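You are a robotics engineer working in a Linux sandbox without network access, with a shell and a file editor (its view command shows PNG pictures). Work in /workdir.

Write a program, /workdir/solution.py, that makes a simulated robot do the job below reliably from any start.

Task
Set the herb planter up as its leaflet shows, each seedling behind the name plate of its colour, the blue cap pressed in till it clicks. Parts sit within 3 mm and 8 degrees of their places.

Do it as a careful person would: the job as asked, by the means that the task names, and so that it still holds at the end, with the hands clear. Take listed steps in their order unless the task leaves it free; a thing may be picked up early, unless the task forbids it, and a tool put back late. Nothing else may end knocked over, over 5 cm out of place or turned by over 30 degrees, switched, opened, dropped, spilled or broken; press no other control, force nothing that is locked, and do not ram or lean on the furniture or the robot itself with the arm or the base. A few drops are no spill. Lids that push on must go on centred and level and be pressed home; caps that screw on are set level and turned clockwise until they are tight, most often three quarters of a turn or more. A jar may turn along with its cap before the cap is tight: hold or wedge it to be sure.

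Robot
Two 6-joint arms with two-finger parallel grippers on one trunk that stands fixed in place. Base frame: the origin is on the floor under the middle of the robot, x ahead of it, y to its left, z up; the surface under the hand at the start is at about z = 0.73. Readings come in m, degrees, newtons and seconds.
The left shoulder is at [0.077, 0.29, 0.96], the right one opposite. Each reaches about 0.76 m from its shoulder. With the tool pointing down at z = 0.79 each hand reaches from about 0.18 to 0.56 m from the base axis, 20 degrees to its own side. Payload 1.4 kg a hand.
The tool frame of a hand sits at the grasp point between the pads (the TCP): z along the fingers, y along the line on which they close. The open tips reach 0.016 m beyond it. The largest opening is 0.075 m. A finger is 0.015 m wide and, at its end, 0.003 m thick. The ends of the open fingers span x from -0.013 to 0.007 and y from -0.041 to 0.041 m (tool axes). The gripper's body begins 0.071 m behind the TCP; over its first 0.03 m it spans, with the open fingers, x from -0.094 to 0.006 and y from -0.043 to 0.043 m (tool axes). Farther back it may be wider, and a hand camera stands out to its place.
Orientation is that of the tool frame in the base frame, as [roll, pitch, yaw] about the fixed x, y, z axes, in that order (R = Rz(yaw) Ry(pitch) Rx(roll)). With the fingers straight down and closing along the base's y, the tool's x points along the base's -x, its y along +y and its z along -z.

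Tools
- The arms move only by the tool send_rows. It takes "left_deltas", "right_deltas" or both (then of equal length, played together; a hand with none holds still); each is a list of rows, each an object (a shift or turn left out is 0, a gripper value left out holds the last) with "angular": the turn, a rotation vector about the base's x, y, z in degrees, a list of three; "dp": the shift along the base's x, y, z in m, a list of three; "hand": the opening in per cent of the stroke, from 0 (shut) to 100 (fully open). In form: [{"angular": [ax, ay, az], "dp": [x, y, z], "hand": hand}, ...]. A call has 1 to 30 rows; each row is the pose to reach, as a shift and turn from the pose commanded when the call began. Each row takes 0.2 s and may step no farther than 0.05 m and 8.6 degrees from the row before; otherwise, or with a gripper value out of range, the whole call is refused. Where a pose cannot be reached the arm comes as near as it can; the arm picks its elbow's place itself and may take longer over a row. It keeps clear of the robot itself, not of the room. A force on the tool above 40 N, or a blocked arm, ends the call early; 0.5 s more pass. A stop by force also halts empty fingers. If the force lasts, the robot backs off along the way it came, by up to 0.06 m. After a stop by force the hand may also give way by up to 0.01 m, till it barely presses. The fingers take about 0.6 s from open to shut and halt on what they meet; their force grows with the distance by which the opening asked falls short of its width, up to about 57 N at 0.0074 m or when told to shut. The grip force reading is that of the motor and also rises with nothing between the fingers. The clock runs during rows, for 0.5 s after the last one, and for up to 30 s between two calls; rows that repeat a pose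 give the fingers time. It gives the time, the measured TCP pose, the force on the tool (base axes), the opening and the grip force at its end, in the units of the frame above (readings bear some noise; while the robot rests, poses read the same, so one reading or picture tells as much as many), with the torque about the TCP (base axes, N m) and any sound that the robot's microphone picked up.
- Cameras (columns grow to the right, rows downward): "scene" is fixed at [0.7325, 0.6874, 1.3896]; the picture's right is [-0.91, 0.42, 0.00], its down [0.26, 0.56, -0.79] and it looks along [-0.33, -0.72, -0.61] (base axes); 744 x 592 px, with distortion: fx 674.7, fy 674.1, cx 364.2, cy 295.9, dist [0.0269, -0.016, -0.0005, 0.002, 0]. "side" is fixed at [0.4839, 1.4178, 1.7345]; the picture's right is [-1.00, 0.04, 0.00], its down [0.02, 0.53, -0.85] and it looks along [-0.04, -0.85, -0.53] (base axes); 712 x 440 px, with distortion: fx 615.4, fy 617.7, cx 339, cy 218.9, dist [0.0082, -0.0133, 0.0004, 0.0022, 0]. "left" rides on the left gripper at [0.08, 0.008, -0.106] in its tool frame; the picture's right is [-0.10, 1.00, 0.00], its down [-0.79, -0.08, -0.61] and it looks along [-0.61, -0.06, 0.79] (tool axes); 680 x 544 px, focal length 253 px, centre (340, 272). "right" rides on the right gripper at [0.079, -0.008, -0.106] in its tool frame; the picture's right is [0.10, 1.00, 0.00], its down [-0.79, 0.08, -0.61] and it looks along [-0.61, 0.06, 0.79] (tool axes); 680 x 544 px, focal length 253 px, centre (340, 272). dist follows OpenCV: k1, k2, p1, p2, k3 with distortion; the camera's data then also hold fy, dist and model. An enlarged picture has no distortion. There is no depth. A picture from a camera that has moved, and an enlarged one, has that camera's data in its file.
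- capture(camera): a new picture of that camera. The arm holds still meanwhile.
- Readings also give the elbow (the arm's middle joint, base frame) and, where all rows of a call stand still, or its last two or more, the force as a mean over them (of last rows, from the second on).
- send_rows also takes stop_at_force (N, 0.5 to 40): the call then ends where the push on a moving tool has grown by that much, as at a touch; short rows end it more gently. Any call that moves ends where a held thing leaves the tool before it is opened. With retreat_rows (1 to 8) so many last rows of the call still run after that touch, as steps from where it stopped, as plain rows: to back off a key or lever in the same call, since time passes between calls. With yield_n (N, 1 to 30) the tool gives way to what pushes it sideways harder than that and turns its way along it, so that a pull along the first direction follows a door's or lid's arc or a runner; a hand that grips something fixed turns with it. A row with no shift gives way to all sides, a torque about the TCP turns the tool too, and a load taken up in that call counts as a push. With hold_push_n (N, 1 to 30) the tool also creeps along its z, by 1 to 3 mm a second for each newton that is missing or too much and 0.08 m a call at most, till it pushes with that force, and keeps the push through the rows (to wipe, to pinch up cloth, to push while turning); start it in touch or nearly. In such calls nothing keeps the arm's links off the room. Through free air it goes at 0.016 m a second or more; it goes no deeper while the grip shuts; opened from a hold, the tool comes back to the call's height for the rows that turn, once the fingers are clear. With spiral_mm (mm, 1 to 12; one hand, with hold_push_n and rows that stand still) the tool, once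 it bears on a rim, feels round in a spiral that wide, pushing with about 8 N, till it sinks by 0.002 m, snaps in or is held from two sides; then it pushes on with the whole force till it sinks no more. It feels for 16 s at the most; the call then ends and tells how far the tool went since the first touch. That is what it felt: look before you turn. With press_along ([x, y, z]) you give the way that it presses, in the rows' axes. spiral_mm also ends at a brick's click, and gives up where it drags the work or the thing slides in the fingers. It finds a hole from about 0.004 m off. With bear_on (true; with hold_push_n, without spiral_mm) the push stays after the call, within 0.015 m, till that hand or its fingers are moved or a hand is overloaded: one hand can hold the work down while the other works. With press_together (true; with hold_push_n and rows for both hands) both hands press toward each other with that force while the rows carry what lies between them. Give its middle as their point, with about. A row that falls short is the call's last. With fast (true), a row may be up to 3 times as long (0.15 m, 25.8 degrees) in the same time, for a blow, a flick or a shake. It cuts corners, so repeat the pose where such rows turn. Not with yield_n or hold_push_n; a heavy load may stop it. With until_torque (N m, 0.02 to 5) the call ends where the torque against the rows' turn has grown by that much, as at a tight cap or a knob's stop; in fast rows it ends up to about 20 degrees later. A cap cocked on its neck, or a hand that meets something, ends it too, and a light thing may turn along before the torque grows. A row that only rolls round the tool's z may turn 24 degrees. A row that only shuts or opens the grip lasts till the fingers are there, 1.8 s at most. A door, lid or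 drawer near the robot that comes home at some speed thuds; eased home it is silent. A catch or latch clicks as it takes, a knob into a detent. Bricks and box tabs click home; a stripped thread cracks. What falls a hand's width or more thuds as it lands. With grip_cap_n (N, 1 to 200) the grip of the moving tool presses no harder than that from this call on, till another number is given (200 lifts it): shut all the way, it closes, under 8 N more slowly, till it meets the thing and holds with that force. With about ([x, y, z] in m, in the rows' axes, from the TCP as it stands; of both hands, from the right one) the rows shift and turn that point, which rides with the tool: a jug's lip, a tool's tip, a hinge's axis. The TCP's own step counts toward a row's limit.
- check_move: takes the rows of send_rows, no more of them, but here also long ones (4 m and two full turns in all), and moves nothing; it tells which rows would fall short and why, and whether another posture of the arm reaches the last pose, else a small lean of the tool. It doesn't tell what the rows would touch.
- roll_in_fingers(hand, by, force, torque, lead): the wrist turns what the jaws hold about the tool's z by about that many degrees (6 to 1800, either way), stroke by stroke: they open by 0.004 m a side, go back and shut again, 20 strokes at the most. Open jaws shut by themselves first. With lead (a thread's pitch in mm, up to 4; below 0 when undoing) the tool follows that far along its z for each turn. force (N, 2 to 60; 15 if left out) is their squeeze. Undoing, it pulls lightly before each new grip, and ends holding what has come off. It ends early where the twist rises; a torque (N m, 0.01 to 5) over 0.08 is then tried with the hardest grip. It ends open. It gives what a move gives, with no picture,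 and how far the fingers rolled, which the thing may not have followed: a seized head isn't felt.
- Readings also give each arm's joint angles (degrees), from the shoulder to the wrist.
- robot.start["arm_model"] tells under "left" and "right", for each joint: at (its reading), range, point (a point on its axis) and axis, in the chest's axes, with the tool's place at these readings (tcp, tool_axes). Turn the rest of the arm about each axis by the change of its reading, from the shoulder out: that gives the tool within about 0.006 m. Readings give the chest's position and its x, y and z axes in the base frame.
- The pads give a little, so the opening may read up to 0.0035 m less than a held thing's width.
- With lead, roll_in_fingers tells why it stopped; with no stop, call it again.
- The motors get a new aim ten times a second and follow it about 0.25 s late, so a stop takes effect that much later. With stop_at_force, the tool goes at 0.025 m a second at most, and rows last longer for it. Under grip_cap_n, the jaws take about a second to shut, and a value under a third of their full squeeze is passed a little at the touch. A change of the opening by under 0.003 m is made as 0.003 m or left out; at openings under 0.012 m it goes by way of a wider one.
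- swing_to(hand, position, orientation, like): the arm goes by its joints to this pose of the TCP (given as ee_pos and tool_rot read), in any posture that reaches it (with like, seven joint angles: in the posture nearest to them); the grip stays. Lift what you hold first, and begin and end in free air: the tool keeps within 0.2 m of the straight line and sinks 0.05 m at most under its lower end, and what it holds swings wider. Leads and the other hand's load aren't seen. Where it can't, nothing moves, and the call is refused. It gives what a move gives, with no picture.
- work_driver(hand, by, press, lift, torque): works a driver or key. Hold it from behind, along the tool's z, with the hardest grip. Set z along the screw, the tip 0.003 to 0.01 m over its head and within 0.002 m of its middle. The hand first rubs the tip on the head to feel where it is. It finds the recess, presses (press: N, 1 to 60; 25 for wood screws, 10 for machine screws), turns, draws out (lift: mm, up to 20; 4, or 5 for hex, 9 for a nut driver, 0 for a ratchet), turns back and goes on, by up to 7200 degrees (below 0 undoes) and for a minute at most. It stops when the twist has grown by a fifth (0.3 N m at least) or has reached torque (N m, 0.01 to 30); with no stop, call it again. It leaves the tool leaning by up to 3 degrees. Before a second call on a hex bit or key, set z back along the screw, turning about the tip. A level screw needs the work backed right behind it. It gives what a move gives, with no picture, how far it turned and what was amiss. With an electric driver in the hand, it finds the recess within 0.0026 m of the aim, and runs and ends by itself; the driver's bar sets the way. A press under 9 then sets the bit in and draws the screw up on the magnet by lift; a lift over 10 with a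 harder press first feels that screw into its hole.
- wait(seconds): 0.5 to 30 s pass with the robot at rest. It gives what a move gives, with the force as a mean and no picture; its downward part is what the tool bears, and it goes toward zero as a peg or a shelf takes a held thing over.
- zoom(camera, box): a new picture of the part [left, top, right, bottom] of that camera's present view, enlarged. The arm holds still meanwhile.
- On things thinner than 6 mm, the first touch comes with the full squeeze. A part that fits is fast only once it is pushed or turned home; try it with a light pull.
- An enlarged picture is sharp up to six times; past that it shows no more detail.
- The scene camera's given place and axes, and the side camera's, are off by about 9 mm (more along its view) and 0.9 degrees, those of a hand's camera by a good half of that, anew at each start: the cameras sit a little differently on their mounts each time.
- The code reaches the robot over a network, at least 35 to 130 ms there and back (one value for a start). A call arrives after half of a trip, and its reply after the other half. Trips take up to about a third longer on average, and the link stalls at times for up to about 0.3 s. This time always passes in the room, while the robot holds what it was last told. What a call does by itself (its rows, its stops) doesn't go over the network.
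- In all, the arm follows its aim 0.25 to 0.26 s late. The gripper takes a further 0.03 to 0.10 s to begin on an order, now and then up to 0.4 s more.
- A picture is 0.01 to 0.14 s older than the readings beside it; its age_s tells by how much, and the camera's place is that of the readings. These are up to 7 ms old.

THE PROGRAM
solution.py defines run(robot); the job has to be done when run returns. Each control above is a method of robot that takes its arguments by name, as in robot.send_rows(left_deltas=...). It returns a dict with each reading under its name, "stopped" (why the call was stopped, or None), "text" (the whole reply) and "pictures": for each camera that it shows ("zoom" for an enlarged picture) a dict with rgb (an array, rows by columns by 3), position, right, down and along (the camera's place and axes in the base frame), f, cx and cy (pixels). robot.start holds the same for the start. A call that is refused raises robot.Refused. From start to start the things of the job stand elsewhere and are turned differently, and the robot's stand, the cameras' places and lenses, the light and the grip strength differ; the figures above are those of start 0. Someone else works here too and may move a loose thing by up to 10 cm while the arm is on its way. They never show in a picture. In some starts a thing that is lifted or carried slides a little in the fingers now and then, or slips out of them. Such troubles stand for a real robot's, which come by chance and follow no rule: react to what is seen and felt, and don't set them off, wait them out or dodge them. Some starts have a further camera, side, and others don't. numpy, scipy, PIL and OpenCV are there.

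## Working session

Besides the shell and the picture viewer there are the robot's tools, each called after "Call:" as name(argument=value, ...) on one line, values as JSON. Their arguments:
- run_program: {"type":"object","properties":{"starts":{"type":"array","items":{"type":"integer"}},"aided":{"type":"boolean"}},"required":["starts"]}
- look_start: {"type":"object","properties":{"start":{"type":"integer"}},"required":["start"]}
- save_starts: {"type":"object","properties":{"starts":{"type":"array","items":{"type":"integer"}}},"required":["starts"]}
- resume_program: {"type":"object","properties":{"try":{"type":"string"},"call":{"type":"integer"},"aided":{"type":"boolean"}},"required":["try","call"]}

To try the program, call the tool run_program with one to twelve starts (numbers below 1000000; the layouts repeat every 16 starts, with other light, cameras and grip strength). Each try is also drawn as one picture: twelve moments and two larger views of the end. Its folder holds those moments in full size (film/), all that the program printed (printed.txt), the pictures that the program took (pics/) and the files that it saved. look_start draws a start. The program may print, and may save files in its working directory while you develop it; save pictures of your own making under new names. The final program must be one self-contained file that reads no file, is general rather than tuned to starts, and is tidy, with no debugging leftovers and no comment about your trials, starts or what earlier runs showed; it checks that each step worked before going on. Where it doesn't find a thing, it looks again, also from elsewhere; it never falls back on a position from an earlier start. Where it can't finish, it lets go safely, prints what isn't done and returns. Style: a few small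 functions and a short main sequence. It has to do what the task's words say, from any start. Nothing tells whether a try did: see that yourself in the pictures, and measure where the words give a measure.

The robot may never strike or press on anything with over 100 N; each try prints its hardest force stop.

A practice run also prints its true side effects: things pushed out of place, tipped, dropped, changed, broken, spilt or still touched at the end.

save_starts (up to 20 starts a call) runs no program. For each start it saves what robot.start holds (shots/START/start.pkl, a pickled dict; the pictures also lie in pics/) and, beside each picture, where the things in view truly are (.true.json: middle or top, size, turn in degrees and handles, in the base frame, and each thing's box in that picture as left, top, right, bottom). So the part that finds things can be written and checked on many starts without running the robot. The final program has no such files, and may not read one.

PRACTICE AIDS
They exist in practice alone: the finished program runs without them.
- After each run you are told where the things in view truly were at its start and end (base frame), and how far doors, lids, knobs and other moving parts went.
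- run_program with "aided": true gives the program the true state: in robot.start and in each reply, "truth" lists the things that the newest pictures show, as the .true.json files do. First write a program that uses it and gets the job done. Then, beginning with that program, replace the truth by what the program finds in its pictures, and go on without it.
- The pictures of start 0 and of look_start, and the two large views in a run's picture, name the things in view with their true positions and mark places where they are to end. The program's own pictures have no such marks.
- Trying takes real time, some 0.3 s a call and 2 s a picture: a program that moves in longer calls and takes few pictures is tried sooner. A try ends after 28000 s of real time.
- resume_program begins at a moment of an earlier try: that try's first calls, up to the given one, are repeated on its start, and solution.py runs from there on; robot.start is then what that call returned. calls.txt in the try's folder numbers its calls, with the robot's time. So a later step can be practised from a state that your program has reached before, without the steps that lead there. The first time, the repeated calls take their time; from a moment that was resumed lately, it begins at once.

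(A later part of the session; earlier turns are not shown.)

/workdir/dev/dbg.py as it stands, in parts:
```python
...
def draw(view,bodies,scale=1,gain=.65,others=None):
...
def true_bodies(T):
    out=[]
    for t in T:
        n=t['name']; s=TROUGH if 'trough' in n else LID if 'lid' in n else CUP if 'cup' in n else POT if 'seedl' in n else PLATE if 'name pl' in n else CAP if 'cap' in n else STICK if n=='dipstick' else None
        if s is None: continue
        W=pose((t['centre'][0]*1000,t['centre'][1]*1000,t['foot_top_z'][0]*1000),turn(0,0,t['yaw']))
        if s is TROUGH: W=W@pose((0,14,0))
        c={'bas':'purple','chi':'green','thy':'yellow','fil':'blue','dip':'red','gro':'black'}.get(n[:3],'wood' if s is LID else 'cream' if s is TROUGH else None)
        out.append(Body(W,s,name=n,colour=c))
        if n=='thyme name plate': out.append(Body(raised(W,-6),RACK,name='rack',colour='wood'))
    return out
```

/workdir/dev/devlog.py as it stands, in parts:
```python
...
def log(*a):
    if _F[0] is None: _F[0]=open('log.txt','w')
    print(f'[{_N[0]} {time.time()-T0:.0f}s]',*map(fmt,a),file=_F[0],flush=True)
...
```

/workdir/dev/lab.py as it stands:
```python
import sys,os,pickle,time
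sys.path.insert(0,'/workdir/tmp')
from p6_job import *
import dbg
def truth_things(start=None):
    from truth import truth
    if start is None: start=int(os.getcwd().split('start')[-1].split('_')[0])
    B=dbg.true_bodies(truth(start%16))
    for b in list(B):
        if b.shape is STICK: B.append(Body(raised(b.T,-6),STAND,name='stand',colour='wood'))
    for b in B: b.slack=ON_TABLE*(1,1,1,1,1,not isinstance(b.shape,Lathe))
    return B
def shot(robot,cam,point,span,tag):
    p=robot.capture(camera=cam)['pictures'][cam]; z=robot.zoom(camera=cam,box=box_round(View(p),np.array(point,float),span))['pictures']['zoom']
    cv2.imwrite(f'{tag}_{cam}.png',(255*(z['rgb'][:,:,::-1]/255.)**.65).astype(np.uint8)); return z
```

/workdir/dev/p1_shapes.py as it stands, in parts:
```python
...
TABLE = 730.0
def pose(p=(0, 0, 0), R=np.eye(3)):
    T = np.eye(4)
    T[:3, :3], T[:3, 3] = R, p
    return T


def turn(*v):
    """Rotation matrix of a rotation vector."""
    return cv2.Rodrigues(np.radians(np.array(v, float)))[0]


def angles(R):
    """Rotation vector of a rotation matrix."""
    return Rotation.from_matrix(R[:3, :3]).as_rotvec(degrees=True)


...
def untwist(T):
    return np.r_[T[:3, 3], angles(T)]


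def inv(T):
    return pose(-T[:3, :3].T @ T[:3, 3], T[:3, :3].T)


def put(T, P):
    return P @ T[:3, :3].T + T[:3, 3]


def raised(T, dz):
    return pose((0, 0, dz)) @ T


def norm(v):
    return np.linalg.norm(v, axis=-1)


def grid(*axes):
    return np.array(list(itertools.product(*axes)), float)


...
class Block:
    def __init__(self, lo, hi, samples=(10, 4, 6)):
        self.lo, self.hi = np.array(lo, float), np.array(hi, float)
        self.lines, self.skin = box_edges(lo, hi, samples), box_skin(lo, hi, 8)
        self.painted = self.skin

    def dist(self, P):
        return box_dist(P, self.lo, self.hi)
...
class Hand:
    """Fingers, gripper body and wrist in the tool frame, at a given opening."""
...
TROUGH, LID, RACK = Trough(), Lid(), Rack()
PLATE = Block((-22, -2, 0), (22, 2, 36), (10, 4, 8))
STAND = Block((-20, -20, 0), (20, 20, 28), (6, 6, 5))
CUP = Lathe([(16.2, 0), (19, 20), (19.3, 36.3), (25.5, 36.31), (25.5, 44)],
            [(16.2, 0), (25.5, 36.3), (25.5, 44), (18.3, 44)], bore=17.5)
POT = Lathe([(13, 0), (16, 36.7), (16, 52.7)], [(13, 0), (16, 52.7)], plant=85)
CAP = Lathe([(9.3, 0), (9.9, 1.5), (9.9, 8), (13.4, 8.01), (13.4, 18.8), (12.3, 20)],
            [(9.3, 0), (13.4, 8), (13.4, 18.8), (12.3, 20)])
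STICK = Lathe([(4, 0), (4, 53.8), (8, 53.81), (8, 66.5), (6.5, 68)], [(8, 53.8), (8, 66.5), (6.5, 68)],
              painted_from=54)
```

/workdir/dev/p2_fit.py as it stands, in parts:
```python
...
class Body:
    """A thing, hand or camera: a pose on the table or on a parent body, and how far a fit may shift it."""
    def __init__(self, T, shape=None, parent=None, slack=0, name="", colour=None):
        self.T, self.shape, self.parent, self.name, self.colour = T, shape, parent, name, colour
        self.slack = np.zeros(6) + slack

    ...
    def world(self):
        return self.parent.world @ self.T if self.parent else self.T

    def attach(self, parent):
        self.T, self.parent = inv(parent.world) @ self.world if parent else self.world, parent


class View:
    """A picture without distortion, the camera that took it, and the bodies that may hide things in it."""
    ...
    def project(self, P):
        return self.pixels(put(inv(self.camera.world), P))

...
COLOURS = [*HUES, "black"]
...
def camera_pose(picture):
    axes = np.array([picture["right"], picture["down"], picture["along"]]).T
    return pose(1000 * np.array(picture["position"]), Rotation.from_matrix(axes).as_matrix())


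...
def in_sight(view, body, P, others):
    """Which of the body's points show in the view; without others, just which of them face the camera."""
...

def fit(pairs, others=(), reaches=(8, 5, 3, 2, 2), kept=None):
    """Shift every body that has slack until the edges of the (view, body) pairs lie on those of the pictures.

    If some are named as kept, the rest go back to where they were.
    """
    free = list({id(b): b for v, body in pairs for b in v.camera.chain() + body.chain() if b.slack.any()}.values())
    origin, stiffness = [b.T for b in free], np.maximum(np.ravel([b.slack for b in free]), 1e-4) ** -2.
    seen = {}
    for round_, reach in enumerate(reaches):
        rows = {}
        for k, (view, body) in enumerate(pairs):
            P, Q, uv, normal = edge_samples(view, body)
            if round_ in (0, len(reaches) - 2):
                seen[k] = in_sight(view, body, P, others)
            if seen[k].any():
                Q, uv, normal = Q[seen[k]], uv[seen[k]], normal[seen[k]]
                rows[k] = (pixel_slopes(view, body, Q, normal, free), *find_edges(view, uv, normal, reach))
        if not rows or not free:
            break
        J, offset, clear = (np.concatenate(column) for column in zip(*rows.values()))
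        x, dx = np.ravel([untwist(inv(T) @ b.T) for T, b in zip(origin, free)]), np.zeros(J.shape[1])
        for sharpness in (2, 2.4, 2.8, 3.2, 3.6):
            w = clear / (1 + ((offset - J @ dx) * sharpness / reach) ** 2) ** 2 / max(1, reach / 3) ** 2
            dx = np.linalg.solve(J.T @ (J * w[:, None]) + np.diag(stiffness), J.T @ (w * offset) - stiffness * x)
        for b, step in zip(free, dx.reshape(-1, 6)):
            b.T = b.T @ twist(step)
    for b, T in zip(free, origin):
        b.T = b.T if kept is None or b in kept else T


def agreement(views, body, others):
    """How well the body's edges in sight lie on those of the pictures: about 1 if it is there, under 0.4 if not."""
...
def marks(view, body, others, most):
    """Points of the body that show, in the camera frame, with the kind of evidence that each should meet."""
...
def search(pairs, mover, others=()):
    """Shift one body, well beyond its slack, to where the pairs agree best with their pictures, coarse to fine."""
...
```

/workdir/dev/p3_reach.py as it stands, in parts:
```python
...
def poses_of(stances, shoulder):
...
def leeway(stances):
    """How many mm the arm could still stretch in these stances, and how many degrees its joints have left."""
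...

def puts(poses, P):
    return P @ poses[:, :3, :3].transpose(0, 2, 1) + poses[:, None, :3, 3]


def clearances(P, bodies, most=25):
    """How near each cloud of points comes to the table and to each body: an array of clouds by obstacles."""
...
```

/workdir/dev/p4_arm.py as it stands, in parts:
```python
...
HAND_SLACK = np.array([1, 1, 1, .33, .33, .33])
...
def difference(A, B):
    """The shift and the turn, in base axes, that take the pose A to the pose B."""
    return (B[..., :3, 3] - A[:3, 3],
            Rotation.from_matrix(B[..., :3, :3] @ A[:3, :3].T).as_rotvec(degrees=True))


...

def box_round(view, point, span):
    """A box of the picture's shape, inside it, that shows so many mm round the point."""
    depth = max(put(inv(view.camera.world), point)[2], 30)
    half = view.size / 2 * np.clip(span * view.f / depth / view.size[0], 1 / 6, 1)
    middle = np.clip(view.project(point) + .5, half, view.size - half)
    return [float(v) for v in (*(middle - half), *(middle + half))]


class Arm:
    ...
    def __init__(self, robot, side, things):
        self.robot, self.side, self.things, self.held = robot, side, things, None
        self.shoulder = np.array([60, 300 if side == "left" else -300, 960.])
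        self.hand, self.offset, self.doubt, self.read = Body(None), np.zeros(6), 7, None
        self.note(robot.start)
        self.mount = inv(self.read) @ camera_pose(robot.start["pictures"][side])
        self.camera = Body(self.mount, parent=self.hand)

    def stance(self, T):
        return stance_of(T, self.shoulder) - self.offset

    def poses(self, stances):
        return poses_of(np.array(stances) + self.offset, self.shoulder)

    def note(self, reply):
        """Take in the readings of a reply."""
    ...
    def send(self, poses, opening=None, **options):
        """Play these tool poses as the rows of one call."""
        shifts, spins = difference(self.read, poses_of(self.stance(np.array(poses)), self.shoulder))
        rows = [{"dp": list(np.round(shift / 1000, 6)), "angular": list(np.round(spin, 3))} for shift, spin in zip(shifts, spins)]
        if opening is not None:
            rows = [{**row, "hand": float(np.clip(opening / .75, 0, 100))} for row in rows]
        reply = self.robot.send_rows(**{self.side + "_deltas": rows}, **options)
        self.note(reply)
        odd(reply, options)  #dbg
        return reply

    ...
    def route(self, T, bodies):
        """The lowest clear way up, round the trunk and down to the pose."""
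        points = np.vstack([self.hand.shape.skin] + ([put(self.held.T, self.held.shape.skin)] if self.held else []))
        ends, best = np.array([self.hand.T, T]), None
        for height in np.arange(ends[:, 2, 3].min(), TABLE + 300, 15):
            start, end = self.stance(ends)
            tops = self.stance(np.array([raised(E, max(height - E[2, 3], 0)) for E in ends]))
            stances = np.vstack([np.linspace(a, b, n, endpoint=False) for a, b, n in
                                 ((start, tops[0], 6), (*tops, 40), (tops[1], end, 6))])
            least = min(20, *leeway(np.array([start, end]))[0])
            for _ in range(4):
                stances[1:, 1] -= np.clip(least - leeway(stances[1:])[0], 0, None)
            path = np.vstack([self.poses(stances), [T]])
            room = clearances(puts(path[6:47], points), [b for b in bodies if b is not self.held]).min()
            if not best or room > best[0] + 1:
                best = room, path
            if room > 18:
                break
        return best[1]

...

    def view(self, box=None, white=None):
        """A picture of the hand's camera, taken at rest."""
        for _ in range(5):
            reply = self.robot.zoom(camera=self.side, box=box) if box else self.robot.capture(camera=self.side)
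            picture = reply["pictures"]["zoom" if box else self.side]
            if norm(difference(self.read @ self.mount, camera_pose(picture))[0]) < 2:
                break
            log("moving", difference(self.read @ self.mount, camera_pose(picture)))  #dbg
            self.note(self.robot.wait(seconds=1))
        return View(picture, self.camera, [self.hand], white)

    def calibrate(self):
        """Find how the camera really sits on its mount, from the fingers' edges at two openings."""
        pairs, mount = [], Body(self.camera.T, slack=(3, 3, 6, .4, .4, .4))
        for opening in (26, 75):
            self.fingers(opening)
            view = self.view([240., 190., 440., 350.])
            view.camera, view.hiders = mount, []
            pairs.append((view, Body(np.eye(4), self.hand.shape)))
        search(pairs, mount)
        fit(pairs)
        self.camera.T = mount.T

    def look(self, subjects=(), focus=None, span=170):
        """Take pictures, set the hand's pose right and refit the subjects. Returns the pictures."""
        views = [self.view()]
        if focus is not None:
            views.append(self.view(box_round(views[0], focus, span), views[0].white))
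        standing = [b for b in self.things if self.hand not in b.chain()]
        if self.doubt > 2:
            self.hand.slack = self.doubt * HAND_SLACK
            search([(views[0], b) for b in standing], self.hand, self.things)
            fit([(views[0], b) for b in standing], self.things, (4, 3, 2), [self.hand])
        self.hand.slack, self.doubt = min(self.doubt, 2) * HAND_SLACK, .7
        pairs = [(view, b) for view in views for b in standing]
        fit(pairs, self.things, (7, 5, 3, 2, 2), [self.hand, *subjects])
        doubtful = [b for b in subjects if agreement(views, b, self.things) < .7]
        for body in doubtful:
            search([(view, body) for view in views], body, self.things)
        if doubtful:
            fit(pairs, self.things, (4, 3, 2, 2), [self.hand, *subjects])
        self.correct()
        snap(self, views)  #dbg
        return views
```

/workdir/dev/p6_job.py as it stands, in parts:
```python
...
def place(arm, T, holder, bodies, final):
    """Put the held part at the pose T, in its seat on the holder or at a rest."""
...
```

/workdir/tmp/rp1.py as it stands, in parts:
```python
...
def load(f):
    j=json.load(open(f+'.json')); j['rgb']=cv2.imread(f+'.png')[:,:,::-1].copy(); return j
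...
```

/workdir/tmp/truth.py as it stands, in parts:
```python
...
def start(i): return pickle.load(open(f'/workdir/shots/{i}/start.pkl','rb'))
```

```bash
cd /workdir; python3 - <<'E'
s=open('/workdir/dev/p2_fit.py').read()
s=s.replace("def fit(pairs, others=(), reaches=(8, 5, 3, 2, 2), kept=None):","def fit(pairs, others=(), reaches=(8, 5, 3, 2, 2), kept=None, anchors=None):")
s=s.replace('''    If some are named as kept, the rest go back to where they were.
''','''    If some are named as kept, the rest go back to where they were. Slack counts from a body's anchor, if it has one.
''')
s=s.replace("origin, stiffness = [b.T for b in free], np","origin, stiffness = [(anchors or {}).get(b, b.T) for b in free], np")
s=s.replace('''        body.slack''','''        body.slack''')
open('/workdir/dev/p2_fit.py','w').write(s)

s=open('/workdir/dev/p4_arm.py').read()
a=s.index("def box_round"); b=s.index("    def stance(self")
s=s[:a]+'''class Eye:
    """A camera. Its mover is the body that a fit shifts to set the camera's place right."""

    def __init__(self, robot, name):
        self.robot, self.name = robot, name
        self.camera = self.mover = Body(camera_pose(robot.start["pictures"][name]), slack=(6, 6, 9, .6, .6, .6))
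        self.wide, self.hiders = View(robot.start["pictures"][name], self.camera), []

    def picture(self, box):
        if box:
            return self.robot.zoom(camera=self.name, box=box)["pictures"]["zoom"]
        return self.robot.capture(camera=self.name)["pictures"][self.name]

    def view(self, point=None, span=None):
        """A new picture: the whole view, or an enlarged one that shows so many mm round the point."""
        if point is None:
            self.wide = View(self.picture(None), self.camera, self.hiders)
            return self.wide
        size, depth = self.wide.size, max(put(inv(self.camera.world), point)[2], 30)
        half = size / 2 * np.clip(span * self.wide.f / depth / size[0], 1 / 6, 1)
        middle = np.clip(self.wide.project(point) + .5, half, size - half)
        box = [float(v) for v in (*(middle - half), *(middle + half))]
        return View(self.picture(box), self.camera, self.hiders, self.wide.white)


class Arm(Eye):
    """One arm. Its hand's true stance is the one its motors read plus an offset, which each look sets right."""

    def __init__(self, robot, side, things):
        super().__init__(robot, side)
        self.things, self.held = things, None
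        self.shoulder = np.array([60, 300 if side == "left" else -300, 960.])
        self.hand = self.mover = Body(None, slack=6 * HAND_SLACK)
        self.offset, self.doubt, self.read = np.zeros(6), 6, None
        self.note(robot.start)
        self.camera.attach(self.hand)
        self.mount, self.camera.slack = self.camera.T, np.zeros(6)

'''+s[b:]
s=s.replace("self.side","self.name")
a=s.index("    def view(self, box=None"); b=s.index("    def calibrate(self)")
s=s[:a]+'''    def picture(self, box):
        """A picture of the hand's camera, taken at rest."""
        for _ in range(4):
            picture = super().picture(box)
            if norm(difference(self.read @ self.mount, camera_pose(picture))[0]) < 2:
                break
            log("moving", difference(self.read @ self.mount, camera_pose(picture)))  #dbg
            self.note(self.robot.wait(seconds=1))
        return picture

'''+s[b:]
s=s.replace('''            view = self.view([240., 190., 440., 350.])
            view.camera, view.hiders = mount, []
            pairs.append((view, Body(np.eye(4), self.hand.shape)))''','''            pairs.append((View(self.picture([240., 190., 440., 350.]), mount), Body(np.eye(4), self.hand.shape)))''')
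s=s.replace('''        views = [self.view()]
        if focus is not None:
            views.append(self.view(box_round(views[0], focus, span), views[0].white))
''','''        views = [self.view()] + ([] if focus is None else [self.view(focus, span)])
''')
s=s.replace('''        shifts, spins = difference(self.read, poses_of(self.stance(np.array(poses)), self.shoulder))''','''        shifts, spins = difference(self.read, poses_of(within_reach(self.stance(np.array(poses)), 3), self.shoulder))''')
s=s.replace('''            least = min(20, *leeway(np.array([start, end]))[0])
            for _ in range(4):
                stances[1:, 1] -= np.clip(least - leeway(stances[1:])[0], 0, None)
            path = np.vstack([self.poses(stances), [T]])''','''            path = np.vstack([self.poses(within_reach(stances, min(20, *leeway(np.array([start, end]))[0]))), [T]])''')
open('/workdir/dev/p4_arm.py','w').write(s)
s=open('/workdir/dev/p3_reach.py').read()
s=s.replace('''def puts(''','''def within_reach(stances, stretch):
    """The stances, drawn in as far as is needed to leave the arm so much stretch."""
    for _ in range(4):
        stances = stances - np.outer(np.clip(stretch - leeway(stances)[0], 0, None), (0, 1, 0, 0, 0, 0))
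    return stances


def puts(''')
open('/workdir/dev/p3_reach.py','w').write(s)
E
cat > dev/p5_find.py <<'E'
from p4_arm import *
# ---------------------------------------------------------------- finding things on the table

HERBS = {"basil": "purple", "chives": "green", "thyme": "yellow"}
KIT = [("trough", TROUGH, "cream"), ("lid", LID, "wood"), ("rack", RACK, "wood"), ("cap", CAP, "blue"),
       ("dipstick", STICK, "red"), ("dipstick block", STAND, "wood"),
       *[(f"cup {k}", CUP, "black") for k in (1, 2, 3)],
       *[(f"{herb} seedling", POT, colour) for herb, colour in HERBS.items()],
       *[(f"{herb} plate", PLATE, colour) for herb, colour in HERBS.items()]]
MIDDLE = np.array([470, 0, 750.])


def table_slack(shape, shift=2):
    return shift * np.array([1, 1, 0, 0, 0, 0 if isinstance(shape, Lathe) else 70 / norm(shape.hi[:2] + 40)])


def places(body, kit, known):
    """Where such a thing can stand: rough poses, each with the shifts to try from it and their step."""
    rack, stick = kit["rack"], kit["dipstick"]
    if body.shape is PLATE:
        return [(raised(rack.world, 6), grid(range(-90, 91, 4), [0], [0]) @ rack.world[:3, :3].T, 4)] * (rack in known)
    if body.shape is STAND:
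        return [(pose((*stick.world[:2, 3], TABLE), turn(0, 0, spin)), np.zeros((1, 3)), 4)
                for spin in range(0, 90, 10)] * (stick in known)
    spins, step = {TROUGH: (360, 9), LID: (360, 9), RACK: (180, 9)}.get(body.shape, (1, 4.5))
    shifts = grid(*[np.arange(-90, 90, step)] * 2, [0])
    return [(pose((x, y, TABLE + 6 * (body.shape is STICK)), turn(0, 0, spin)), shifts, step)
            for x, y, spin in grid(range(220, 761, 180), range(-360, 361, 180), range(0, spins, 8))]


def scan(views, body, places, most=6):
    """The likeliest poses of the thing, from a coarse look at every place."""
    found = []
    for body.T, shifts, step in places:
        scores = []
        for view in views:
            back = inv(view.camera.world)
            Q, kinds = marks(view, body, None, 60)
            level = int(np.clip(np.log2(step * view.f / norm(put(back, body.T[:3, 3]))) - .5, 0, 4))
            evidence = view.evidence((Q + (shifts @ back[:3, :3].T)[:, None]).astype(np.float32), kinds, level)
            scores.append(np.sqrt(evidence[:, kinds < 8].mean(1) * (evidence[:, kinds >= 8].mean(1) + .02)))
        score = np.mean(scores, 0)
        found += [(score[k], pose(shifts[k]) @ body.T) for k in np.argsort(-score)[:3000 // len(places)]]
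    picked = []
    for _, T in sorted(found, key=lambda entry: -entry[0]):
        if len(picked) < most and all(norm(T[:3, 3] - U[:3, 3]) > 25 or T[:3, 0] @ U[:3, 0] < .9 for U in picked):
            picked.append(T)
    return picked


def certainty(views, body, others):
    """How surely the thing is there, going by its edges and its colour in the two views that show it best."""
    scores = []
    for view in views:
        P = body.shape.painted[in_sight(view, body, body.shape.painted, others)]
        paint = view.evidence(put(inv(view.camera.world) @ body.world, P), 8 + COLOURS.index(body.colour), 0)
        if len(P) > 3:
            scores.append(agreement([view], body, others) * min(1, .3 + 1.3 * paint.mean()))
    return np.mean(sorted(scores)[-2:]) - .1 * (len(scores) == 1) if scores else None


def find(views, body, kit, known):
    """Look for a thing all over the table, and add it to the known ones if it is there."""
    best, body.parent = (.62, None), None
    pairs = [(view, body) for view in views]
    for body.T in scan(views, body, places(body, kit, known), 8 if body.shape is CUP else 5):
        body.slack = table_slack(body.shape, 6)
        search(pairs, body, known)
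        fit(pairs, known, (4, 3, 2), [body])
        if body.shape in (PLATE, STAND) or clearances(put(body.T, body.shape.painted)[None], known)[0, 1:].min(initial=9) > -2:
            best = max(best, (certainty(views, body, known) or 0, body.T), key=lambda entry: entry[0])
    log("find", body.name, len(views), best[0], best[1] is not None and untwist(best[1]))  #dbg
    if best[1] is not None:
        body.T, body.slack = best[1], table_slack(body.shape)
        known.append(body)


def register(view, eye, known, spread):
    """Set the camera's place right by the known things. Returns whether the picture then agrees with them."""
    pairs, T, slack = [(view, b) for b in known], eye.mover.T, eye.mover.slack
    for attempt in (1, 1.5, .6):
        eye.mover.slack = slack * spread * attempt
        search(pairs, eye.mover, known)
        fit(pairs, known, (5, 3, 2), [eye.mover])
        eye.mover.slack = slack
        good = sum(agreement([view], b, known) > .6 for b in known)
        log("register", eye.name, good, len(known), untwist(inv(T) @ eye.mover.T))  #dbg
        if good >= min(4, len(known)):
            return True
        eye.mover.T = T
    return False


def take_stock(sights, kit, known):
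    """Bring the known things up to date from one new view of each eye."""
    first, anchors, views = not known, {eye.mover: eye.mover.T for eye, _ in sights}, []
    for eye, view in sights:
        if not known or register(view, eye, known, 2 if first else 1):
            views.append(view)
        if first and len(known) < 6:
            for body in [b for b in kit.values() if b not in known]:
                find(views, body, kit, known)
    if first:
        for body in known:
            body.slack = table_slack(body.shape, 40)
    fit([(view, b) for view in views for b in known], known, (4, 3, 3, 2, 2), anchors=anchors)
    for body in list(known):
        sure = certainty(views, body, known)
        body.slack = table_slack(body.shape) if first else body.slack
        if sure is not None and sure < .5:
            log("lost", body.name, sure)  #dbg
            known.remove(body)
    for body in [b for b in kit.values() if b not in known]:
        find(views, body, kit, known)
    return views
E
cat > tmp/t_det.py <<'E'
import sys,pickle,time,os; sys.path[:0]=['/workdir/dev','/workdir/tmp']
from lab import *
os.chdir('/workdir/tmp')
class E: pass
for s in map(int,sys.argv[1:]):
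    L=pickle.load(open(f'../runs/014_start{s}/log.pkl','rb')); sights=[]; hands=[]; t=time.time(); log('start',s)
    for w,z in zip(L[::2],L[1::2]):
        e=E(); e.name=w['cam']
        if 'hand' in w: e.mover=Body(w['hand'],Hand(75),slack=6*HAND_SLACK); e.camera=Body(w['mount'],parent=e.mover); hands.append(e.mover)
        else: e.mover=e.camera=Body(camera_pose(w['pic']),slack=(6,6,9,.6,.6,.6))
        sights.append((e,View(z['pic'],e.camera,(),View(w['pic']).white)))
    for e,v in sights: v.hiders=hands
    kit={n:Body(None,sh,name=n,colour=c) for n,sh,c in KIT}; known=[]
    views=take_stock(sights,kit,known); B=truth_things(s); errs=[]
    for b in known:
        c=[x for x in B if x.shape is b.shape and x.colour==b.colour]
        if c: x=min(c,key=lambda x:norm((x.T-b.T)[:2,3])); errs.append(np.r_[(b.T-x.T)[:2,3],0 if isinstance(b.shape,Lathe) else (angles(inv(x.T)@b.T)[2]+(h:=45 if b.shape is STAND else 90 if b.shape in(PLATE,RACK) else 180))%(2*h)-h])
    errs=np.array(errs); m=np.median(errs,0); sure=[certainty(views,b,known) or 0 for b in known]
    print(s,f'{time.time()-t:.0f}s views {len(views)}/{len(sights)}','missing',[n for n,b in kit.items() if b not in known],'bias',m,'max dev',np.abs(errs-m).max(0),'least sure',known[np.argmin(sure)].name,round(min(sure),2),flush=True)
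E
(python3 tmp/t_det.py 33 34 35 36 37 39 & OMP_NUM_THREADS=1 python3 tmp/t_det.py 41 42 43 45 46 47; wait)
```

```text
Traceback (most recent call last):
  File "/workdir/tmp/t_det.py", line 14, in <module>
    views=take_stock(sights,kit,known); B=truth_things(s); errs=[]
                                          ~~~~~~~~~~~~^^^
  File "/workdir/dev/lab.py", line 11, in truth_things
    for b in B: b.slack=ON_TABLE*(1,1,1,1,1,not isinstance(b.shape,Lathe))
                        ^^^^^^^^
NameError: name 'ON_TABLE' is not defined
Traceback (most recent call last):
  File "/workdir/tmp/t_det.py", line 14, in <module>
    views=take_stock(sights,kit,known); B=truth_things(s); errs=[]
                                          ~~~~~~~~~~~~^^^
  File "/workdir/dev/lab.py", line 11, in truth_things
    for b in B: b.slack=ON_TABLE*(1,1,1,1,1,not isinstance(b.shape,Lathe))
                        ^^^^^^^^
NameError: name 'ON_TABLE' is not defined
```

```bash
cd /workdir; sed -i 's/b.slack=ON_TABLE\*(1,1,1,1,1,not isinstance(b.shape,Lathe))/b.slack=table_slack(b.shape)/' dev/lab.py; export OMP_NUM_THREADS=1 OPENBLAS_NUM_THREADS=1; (python3 tmp/t_det.py 33 34 35 36 37 39 & python3 tmp/t_det.py 41 42 43 45 46 47; wait)
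```

```text
33 23s views 4/4 missing [] bias [-0.5  2.9  0. ] max dev [1.3 1.1 0.7] least sure basil plate 0.69
41 25s views 4/4 missing [] bias [-0.4  3.5  0. ] max dev [1.5 1.6 0.7] least sure basil plate 0.63
34 26s views 4/4 missing ['basil plate'] bias [3.7 0.4 0. ] max dev [1.4 3.4 1.6] least sure basil seedling 0.7
42 25s views 4/4 missing ['chives plate'] bias [-2.8  0.5  0. ] max dev [506.6 379.2   0.4] least sure basil seedling 0.56
35 24s views 4/4 missing ['basil plate', 'chives plate'] bias [-2.6  4.2  0. ] max dev [2.3 2.3 0.4] least sure rack 0.93
43 27s views 4/4 missing ['thyme seedling', 'chives plate'] bias [-6.2  0.2  0. ] max dev [1.8 5.6 1.1] least sure basil plate 0.67
36 27s views 3/4 missing ['lid', 'cup 1', 'cup 2', 'cup 3'] bias [ -3.2 -12.4   0. ] max dev [2.2 5.2 0.6] least sure chives plate 0.76
45 34s views 4/4 missing [] bias [-2.  2.  0.] max dev [2.3 2.7 1.3] least sure basil plate 0.68
46 28s views 4/4 missing ['basil plate', 'chives plate'] bias [ 2.2 -0.7  0. ] max dev [10.   9.   0.6] least sure lid 0.63
37 45s views 4/4 missing ['cup 2', 'cup 3'] bias [-2.8  1.6  0. ] max dev [2.4 3.  2. ] least sure cap 0.62
47 24s views 4/4 missing ['chives plate'] bias [-2.2  1.   0. ] max dev [2.7 3.1 1.1] least sure basil plate 0.73
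39 25s views 4/4 missing [] bias [-1.5  3.   0. ] max dev [3.7 3.2 0.9] least sure basil plate 0.6
```

```bash
cd /workdir; export OMP_NUM_THREADS=1 OPENBLAS_NUM_THREADS=1; cat > tmp/t_col.py <<'E'
import sys,pickle,time,os; sys.path[:0]=['/workdir/dev','/workdir/tmp']
from lab import *
os.chdir('/workdir/tmp'); R={}; H={}
for s in (33,34,35,36,37,39,41,42,43,45,46,47):
    L=pickle.load(open(f'../runs/014_start{s}/log.pkl','rb')); B=truth_things(s); ims=[]
    for w,z in zip(L[::2],L[1::2]):
        if 'hand' in w: mover=Body(w['hand'],Hand(75),slack=8*HAND_SLACK); cam=Body(w['mount'],parent=mover); hid=[mover]
        else: mover=cam=Body(camera_pose(w['pic']),slack=(7,7,9,.7,.7,.7)); hid=[]
        v=View(z['pic'],cam,hid,View(w['pic']).white); ps=[(v,b) for b in B]; search(ps,mover,B); fit(ps,B,(5,3,2),[mover])
        ims.append(cv2.resize(dbg.draw(v,B),(640,500)))
        for b in B:
            P=b.shape.painted[in_sight(v,b,b.shape.painted,B)]
            if len(P)>3:
                a=agreement([v],b,B); R.setdefault(b.name,[]).append((a,v.evidence(put(inv(cam.world)@b.world,P),8+COLOURS.index(b.colour),0).mean()))
                uv=v.project(put(b.world,P)).round().astype(int); px=(v.rgb[uv[:,1],uv[:,0]]/v.white).astype(np.float32)
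                if a>.6: H.setdefault(b.name,[]).append(np.median(cv2.cvtColor(px[None],cv2.COLOR_RGB2HSV)[0],0))
    if s in (36,37,42,43): cv2.imwrite(f'c{s}.png',np.vstack([np.hstack(ims[:2]),np.hstack(ims[2:])]))
np.set_printoptions(precision=2)
for n,r in R.items(): print(f'{n:18s}',len(r),'edge',np.percentile(r,(10,50),0)[:,0],'col',np.percentile(r,(10,50),0)[:,1],'H',np.percentile(H[n],(3,50,97),0)[:,0].round(),'S',np.percentile(H[n],(3,50,97),0)[:,1],'V',np.percentile(H[n],(3,50,97),0)[:,2])
E
python3 tmp/t_col.py
```

```text
basil name plate   48 edge [0.82 0.93] col [0.12 0.29] H [ 24. 274. 312.] S [0.2  0.25 0.36] V [0.42 0.5  0.66]
basil seedling     48 edge [0.7  0.95] col [0.29 0.76] H [222. 269. 277.] S [0.15 0.43 0.46] V [0.31 0.4  0.56]
chives name plate  48 edge [0.73 0.93] col [0.06 0.25] H [ 44.  76. 127.] S [0.2  0.3  0.38] V [0.38 0.51 0.67]
chives seedling    46 edge [0.95 1.03] col [0.63 0.73] H [124. 131. 138.] S [0.33 0.37 0.42] V [0.28 0.35 0.46]
dipstick           48 edge [0.73 0.97] col [0.69 0.83] H [  2. 170. 358.] S [0.39 0.58 0.65] V [0.58 0.71 0.88]
filler cap         45 edge [0.64 0.96] col [0.66 0.83] H [219. 220. 222.] S [0.41 0.5  0.58] V [0.41 0.64 0.81]
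growing cup        136 edge [0.75 0.98] col [0.68 0.8 ] H [223. 235. 252.] S [0.05 0.09 0.15] V [0.18 0.22 0.31]
planter lid        48 edge [0.87 1.02] col [0.94 1.  ] H [32. 33. 35.] S [0.37 0.45 0.49] V [0.5  0.8  0.96]
thyme name plate   48 edge [0.84 0.94] col [0.35 0.59] H [38. 42. 49.] S [0.44 0.55 0.61] V [0.53 0.65 0.8 ]
rack               48 edge [0.93 1.02] col [1. 1.] H [31. 32. 34.] S [0.3  0.38 0.42] V [0.63 0.77 0.91]
thyme seedling     48 edge [0.86 0.98] col [0.63 0.74] H [44. 47. 50.] S [0.41 0.62 0.65] V [0.44 0.55 0.74]
stand              48 edge [0.78 0.99] col [0.54 0.67] H [28. 31. 33.] S [0.18 0.28 0.36] V [0.41 0.56 0.79]
planter trough     32 edge [1.24 1.34] col [0.86 1.  ] H [39. 44. 51.] S [0.08 0.11 0.16] V [0.61 0.73 0.92]
```

View /workdir/tmp/c36.png

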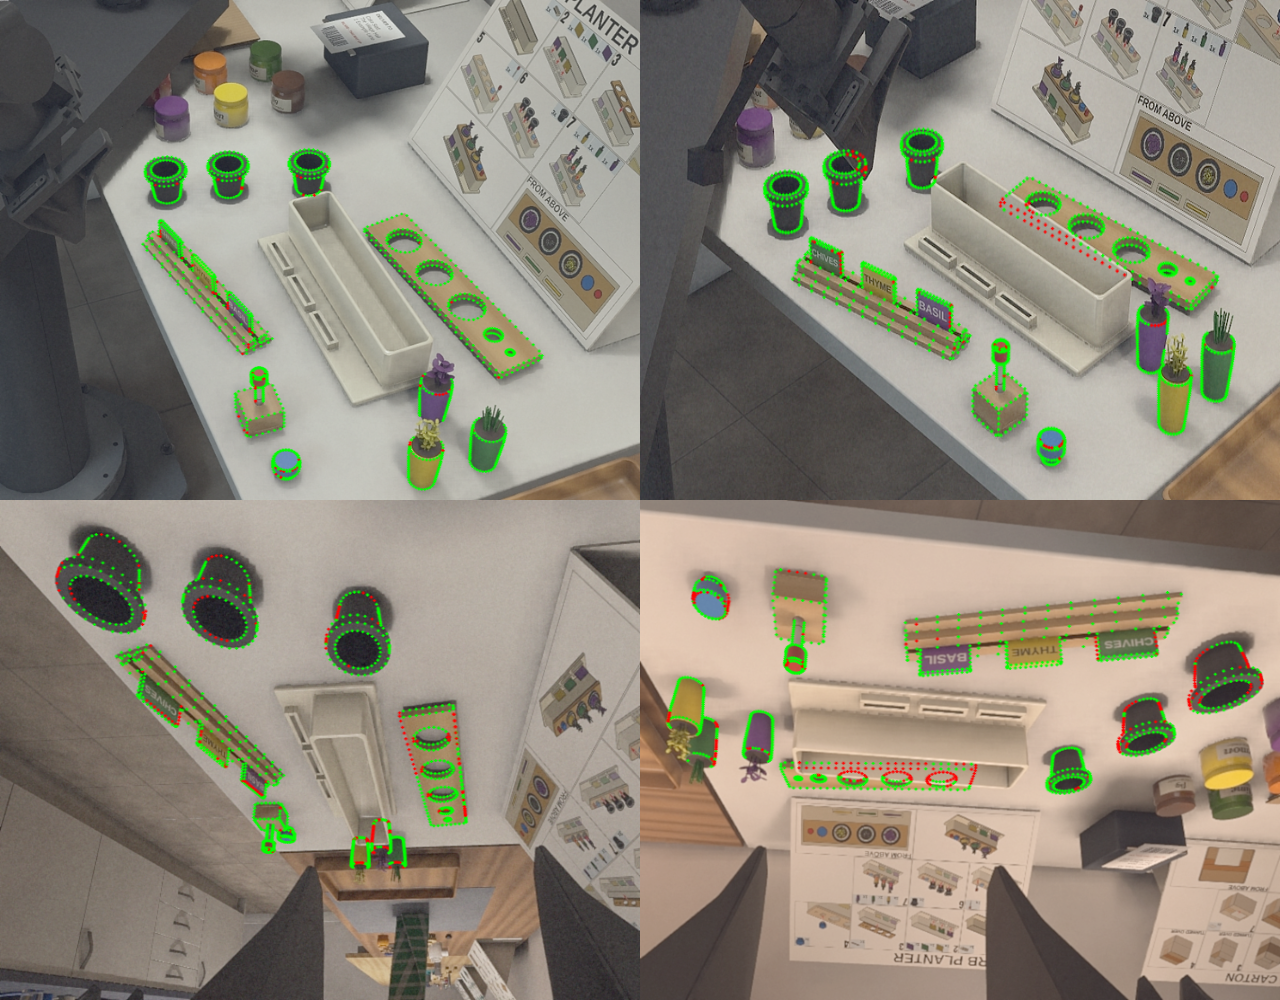

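```bash
cd /workdir; export OMP_NUM_THREADS=1 OPENBLAS_NUM_THREADS=1; python3 - <<'E'
s=open('/workdir/dev/p1_shapes.py').read()
s=s.replace('''        self.painted = self.skin

''','''        inner = grid(*[np.linspace(a, b, 7)[1:-1] for a, b in zip(lo, hi)])
        self.painted = np.unique([np.where(np.arange(3) == k, side, p) for p in inner for k in range(3) for side in (lo, hi)
                                  if np.delete(self.hi - self.lo, k).min() > 8], axis=0)

''',1)
open('/workdir/dev/p1_shapes.py','w').write(s)
E
python3 tmp/t_det.py 36 42; cut -c1-110 tmp/log.txt
```

```text
36 29s views 4/4 missing ['lid', 'cup 1', 'cup 2', 'cup 3', 'basil plate'] bias [-1.5 -9.9  0. ] max dev [3.2 4.6 0.7] least sure chives plate 0.78
42 25s views 4/4 missing ['basil plate', 'chives plate'] bias [-1.1 -0.6  0. ] max dev [507.1 379.4   0.4] least sure basil seedling 0.55
[0 0s] start 36
[0 5s] find trough 1 1.12 [531.1 -49.8 730.    0.    0.  -44.2]
[0 8s] find lid 1 0.62 False
[0 9s] find rack 1 0.67 [ 369.2 -100.9  730.     0.     0.   148.7]
[0 9s] find cap 1 0.79 [ 553.6 -294.3  730.    -0.    -0.    -0. ]
[0 10s] find dipstick 1 0.66 [ 501.5 -243.8  736.    -0.     0.     0. ]
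[0 10s] find dipstick block 1 0.81 [ 501.6 -244.3  730.    -0.     0.    41.4]
[0 10s] find cup 1 1 0.62 False
[0 11s] find cup 2 1 0.62 False
[0 11s] find cup 3 1 0.62 False
[0 11s] find basil seedling 1 0.62 False
[0 12s] find chives seedling 1 0.87 [ 726.8 -201.1  730.     0.    -0.     0. ]
[0 12s] find thyme seedling 1 0.82 [ 677.6 -246.3  730.     0.    -0.     0. ]
[0 12s] find basil plate 1 0.62 False
[0 12s] find chives plate 1 0.62 False
[0 12s] find thyme plate 1 0.88 [ 367.  -100.7  736.     0.     0.   147.9]
[0 13s] register side 6 8 [ 1.1  1.6 -5.8 -0.5 -0.6 -0.2]
[0 13s] register left 8 8 [-23.1 -10.3   2.5   1.4   1.1  -2.5]
[0 13s] register right 4 8 [  5.3 -24.  -11.9  -1.9  -2.1  -1.4]
[0 22s] find lid 4 0.62 False
[0 24s] find cup 1 4 0.62 False
[0 25s] find cup 2 4 0.62 False
[0 27s] find cup 3 4 0.62 False
[0 28s] find basil seedling 4 1.00 [ 661.9 -149.9  730.    -0.    -0.     0. ]
[0 28s] find basil plate 4 0.62 False
[0 29s] find chives plate 4 0.78 [298.3 -43.1 736.    0.   -0.  147.3]
[0 29s] start 42
[0 34s] find trough 1 0.74 [534.   35.4 730.   -0.   -0.  -44.6]
[0 37s] find lid 1 0.62 False
[0 38s] find rack 1 0.82 [412.7 -37.2 730.    0.   -0.  118.2]
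[0 38s] find cap 1 0.88 [ 597.6 -230.8  730.    -0.    -0.     0. ]
[0 39s] find dipstick 1 0.62 False
[0 39s] find dipstick block 1 0.62 False
[0 39s] find cup 1 1 0.63 [400.  277.4 730.   -0.   -0.    0. ]
[0 39s] find cup 2 1 0.77 [400.2 276.5 730.   -0.   -0.    0. ]
[0 40s] find cup 3 1 0.75 [400.2 276.5 730.   -0.   -0.   -0. ]
[0 40s] find basil seedling 1 0.63 [203.7 239.9 730.    0.   -0.    0. ]
[0 40s] find chives seedling 1 0.88 [721.8 -34.2 730.    0.   -0.    0. ]
[0 41s] find thyme seedling 1 0.62 False
[0 41s] find basil plate 1 0.62 False
[0 41s] find chives plate 1 0.62 False
[0 41s] find thyme plate 1 0.76 [411.4 -33.8 736.    0.   -0.  117.5]
[0 41s] register side 8 9 [-3.   4.8 11.1 -0.7 -0.2  0. ]
[0 42s] register left 5 9 [-5.  -3.3  9.5  0.9 -2.4  0.7]
[0 42s] register right 7 9 [ 1.5 -9.2 -1.6  0.  -2.3  0.4]
[0 51s] find lid 4 0.66 [674.1 108.8 730.    0.    0.  135.1]
[0 52s] find dipstick 4 0.68 [ 538.6 -114.1  736.     0.    -0.    -0. ]
[0 52s] find dipstick block 4 1.00 [ 536.9 -115.8  730.    -0.    -0.   105.1]
[0 53s] find thyme seedling 4 1.05 [ 623.1 -107.6  730.     0.    -0.     0. ]
[0 54s] find basil plate 4 0.62 False
[0 54s] find chives plate 4 0.62 False
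```

```bash
cd /workdir; wc -l dev/*.py; ls runs | tail -20
```

```text
   33 dev/base.py
   23 dev/dbg.py
   16 dev/devlog.py
   14 dev/exp.py
   83 dev/geo.py
   15 dev/lab.py
  246 dev/p1_shapes.py
  250 dev/p2_fit.py
  144 dev/p3_reach.py
  184 dev/p4_arm.py
  115 dev/p5_find.py
  210 dev/p6_job.py
   98 dev/vis.py
 1431 total
013_start17
014_start33
014_start34
014_start35
014_start36
014_start37
014_start39
014_start41
014_start42
014_start43
014_start45
014_start46
014_start47
015_start11
015_start8
016_start7
017_start11
017_start12
017_start9
018_start11
```

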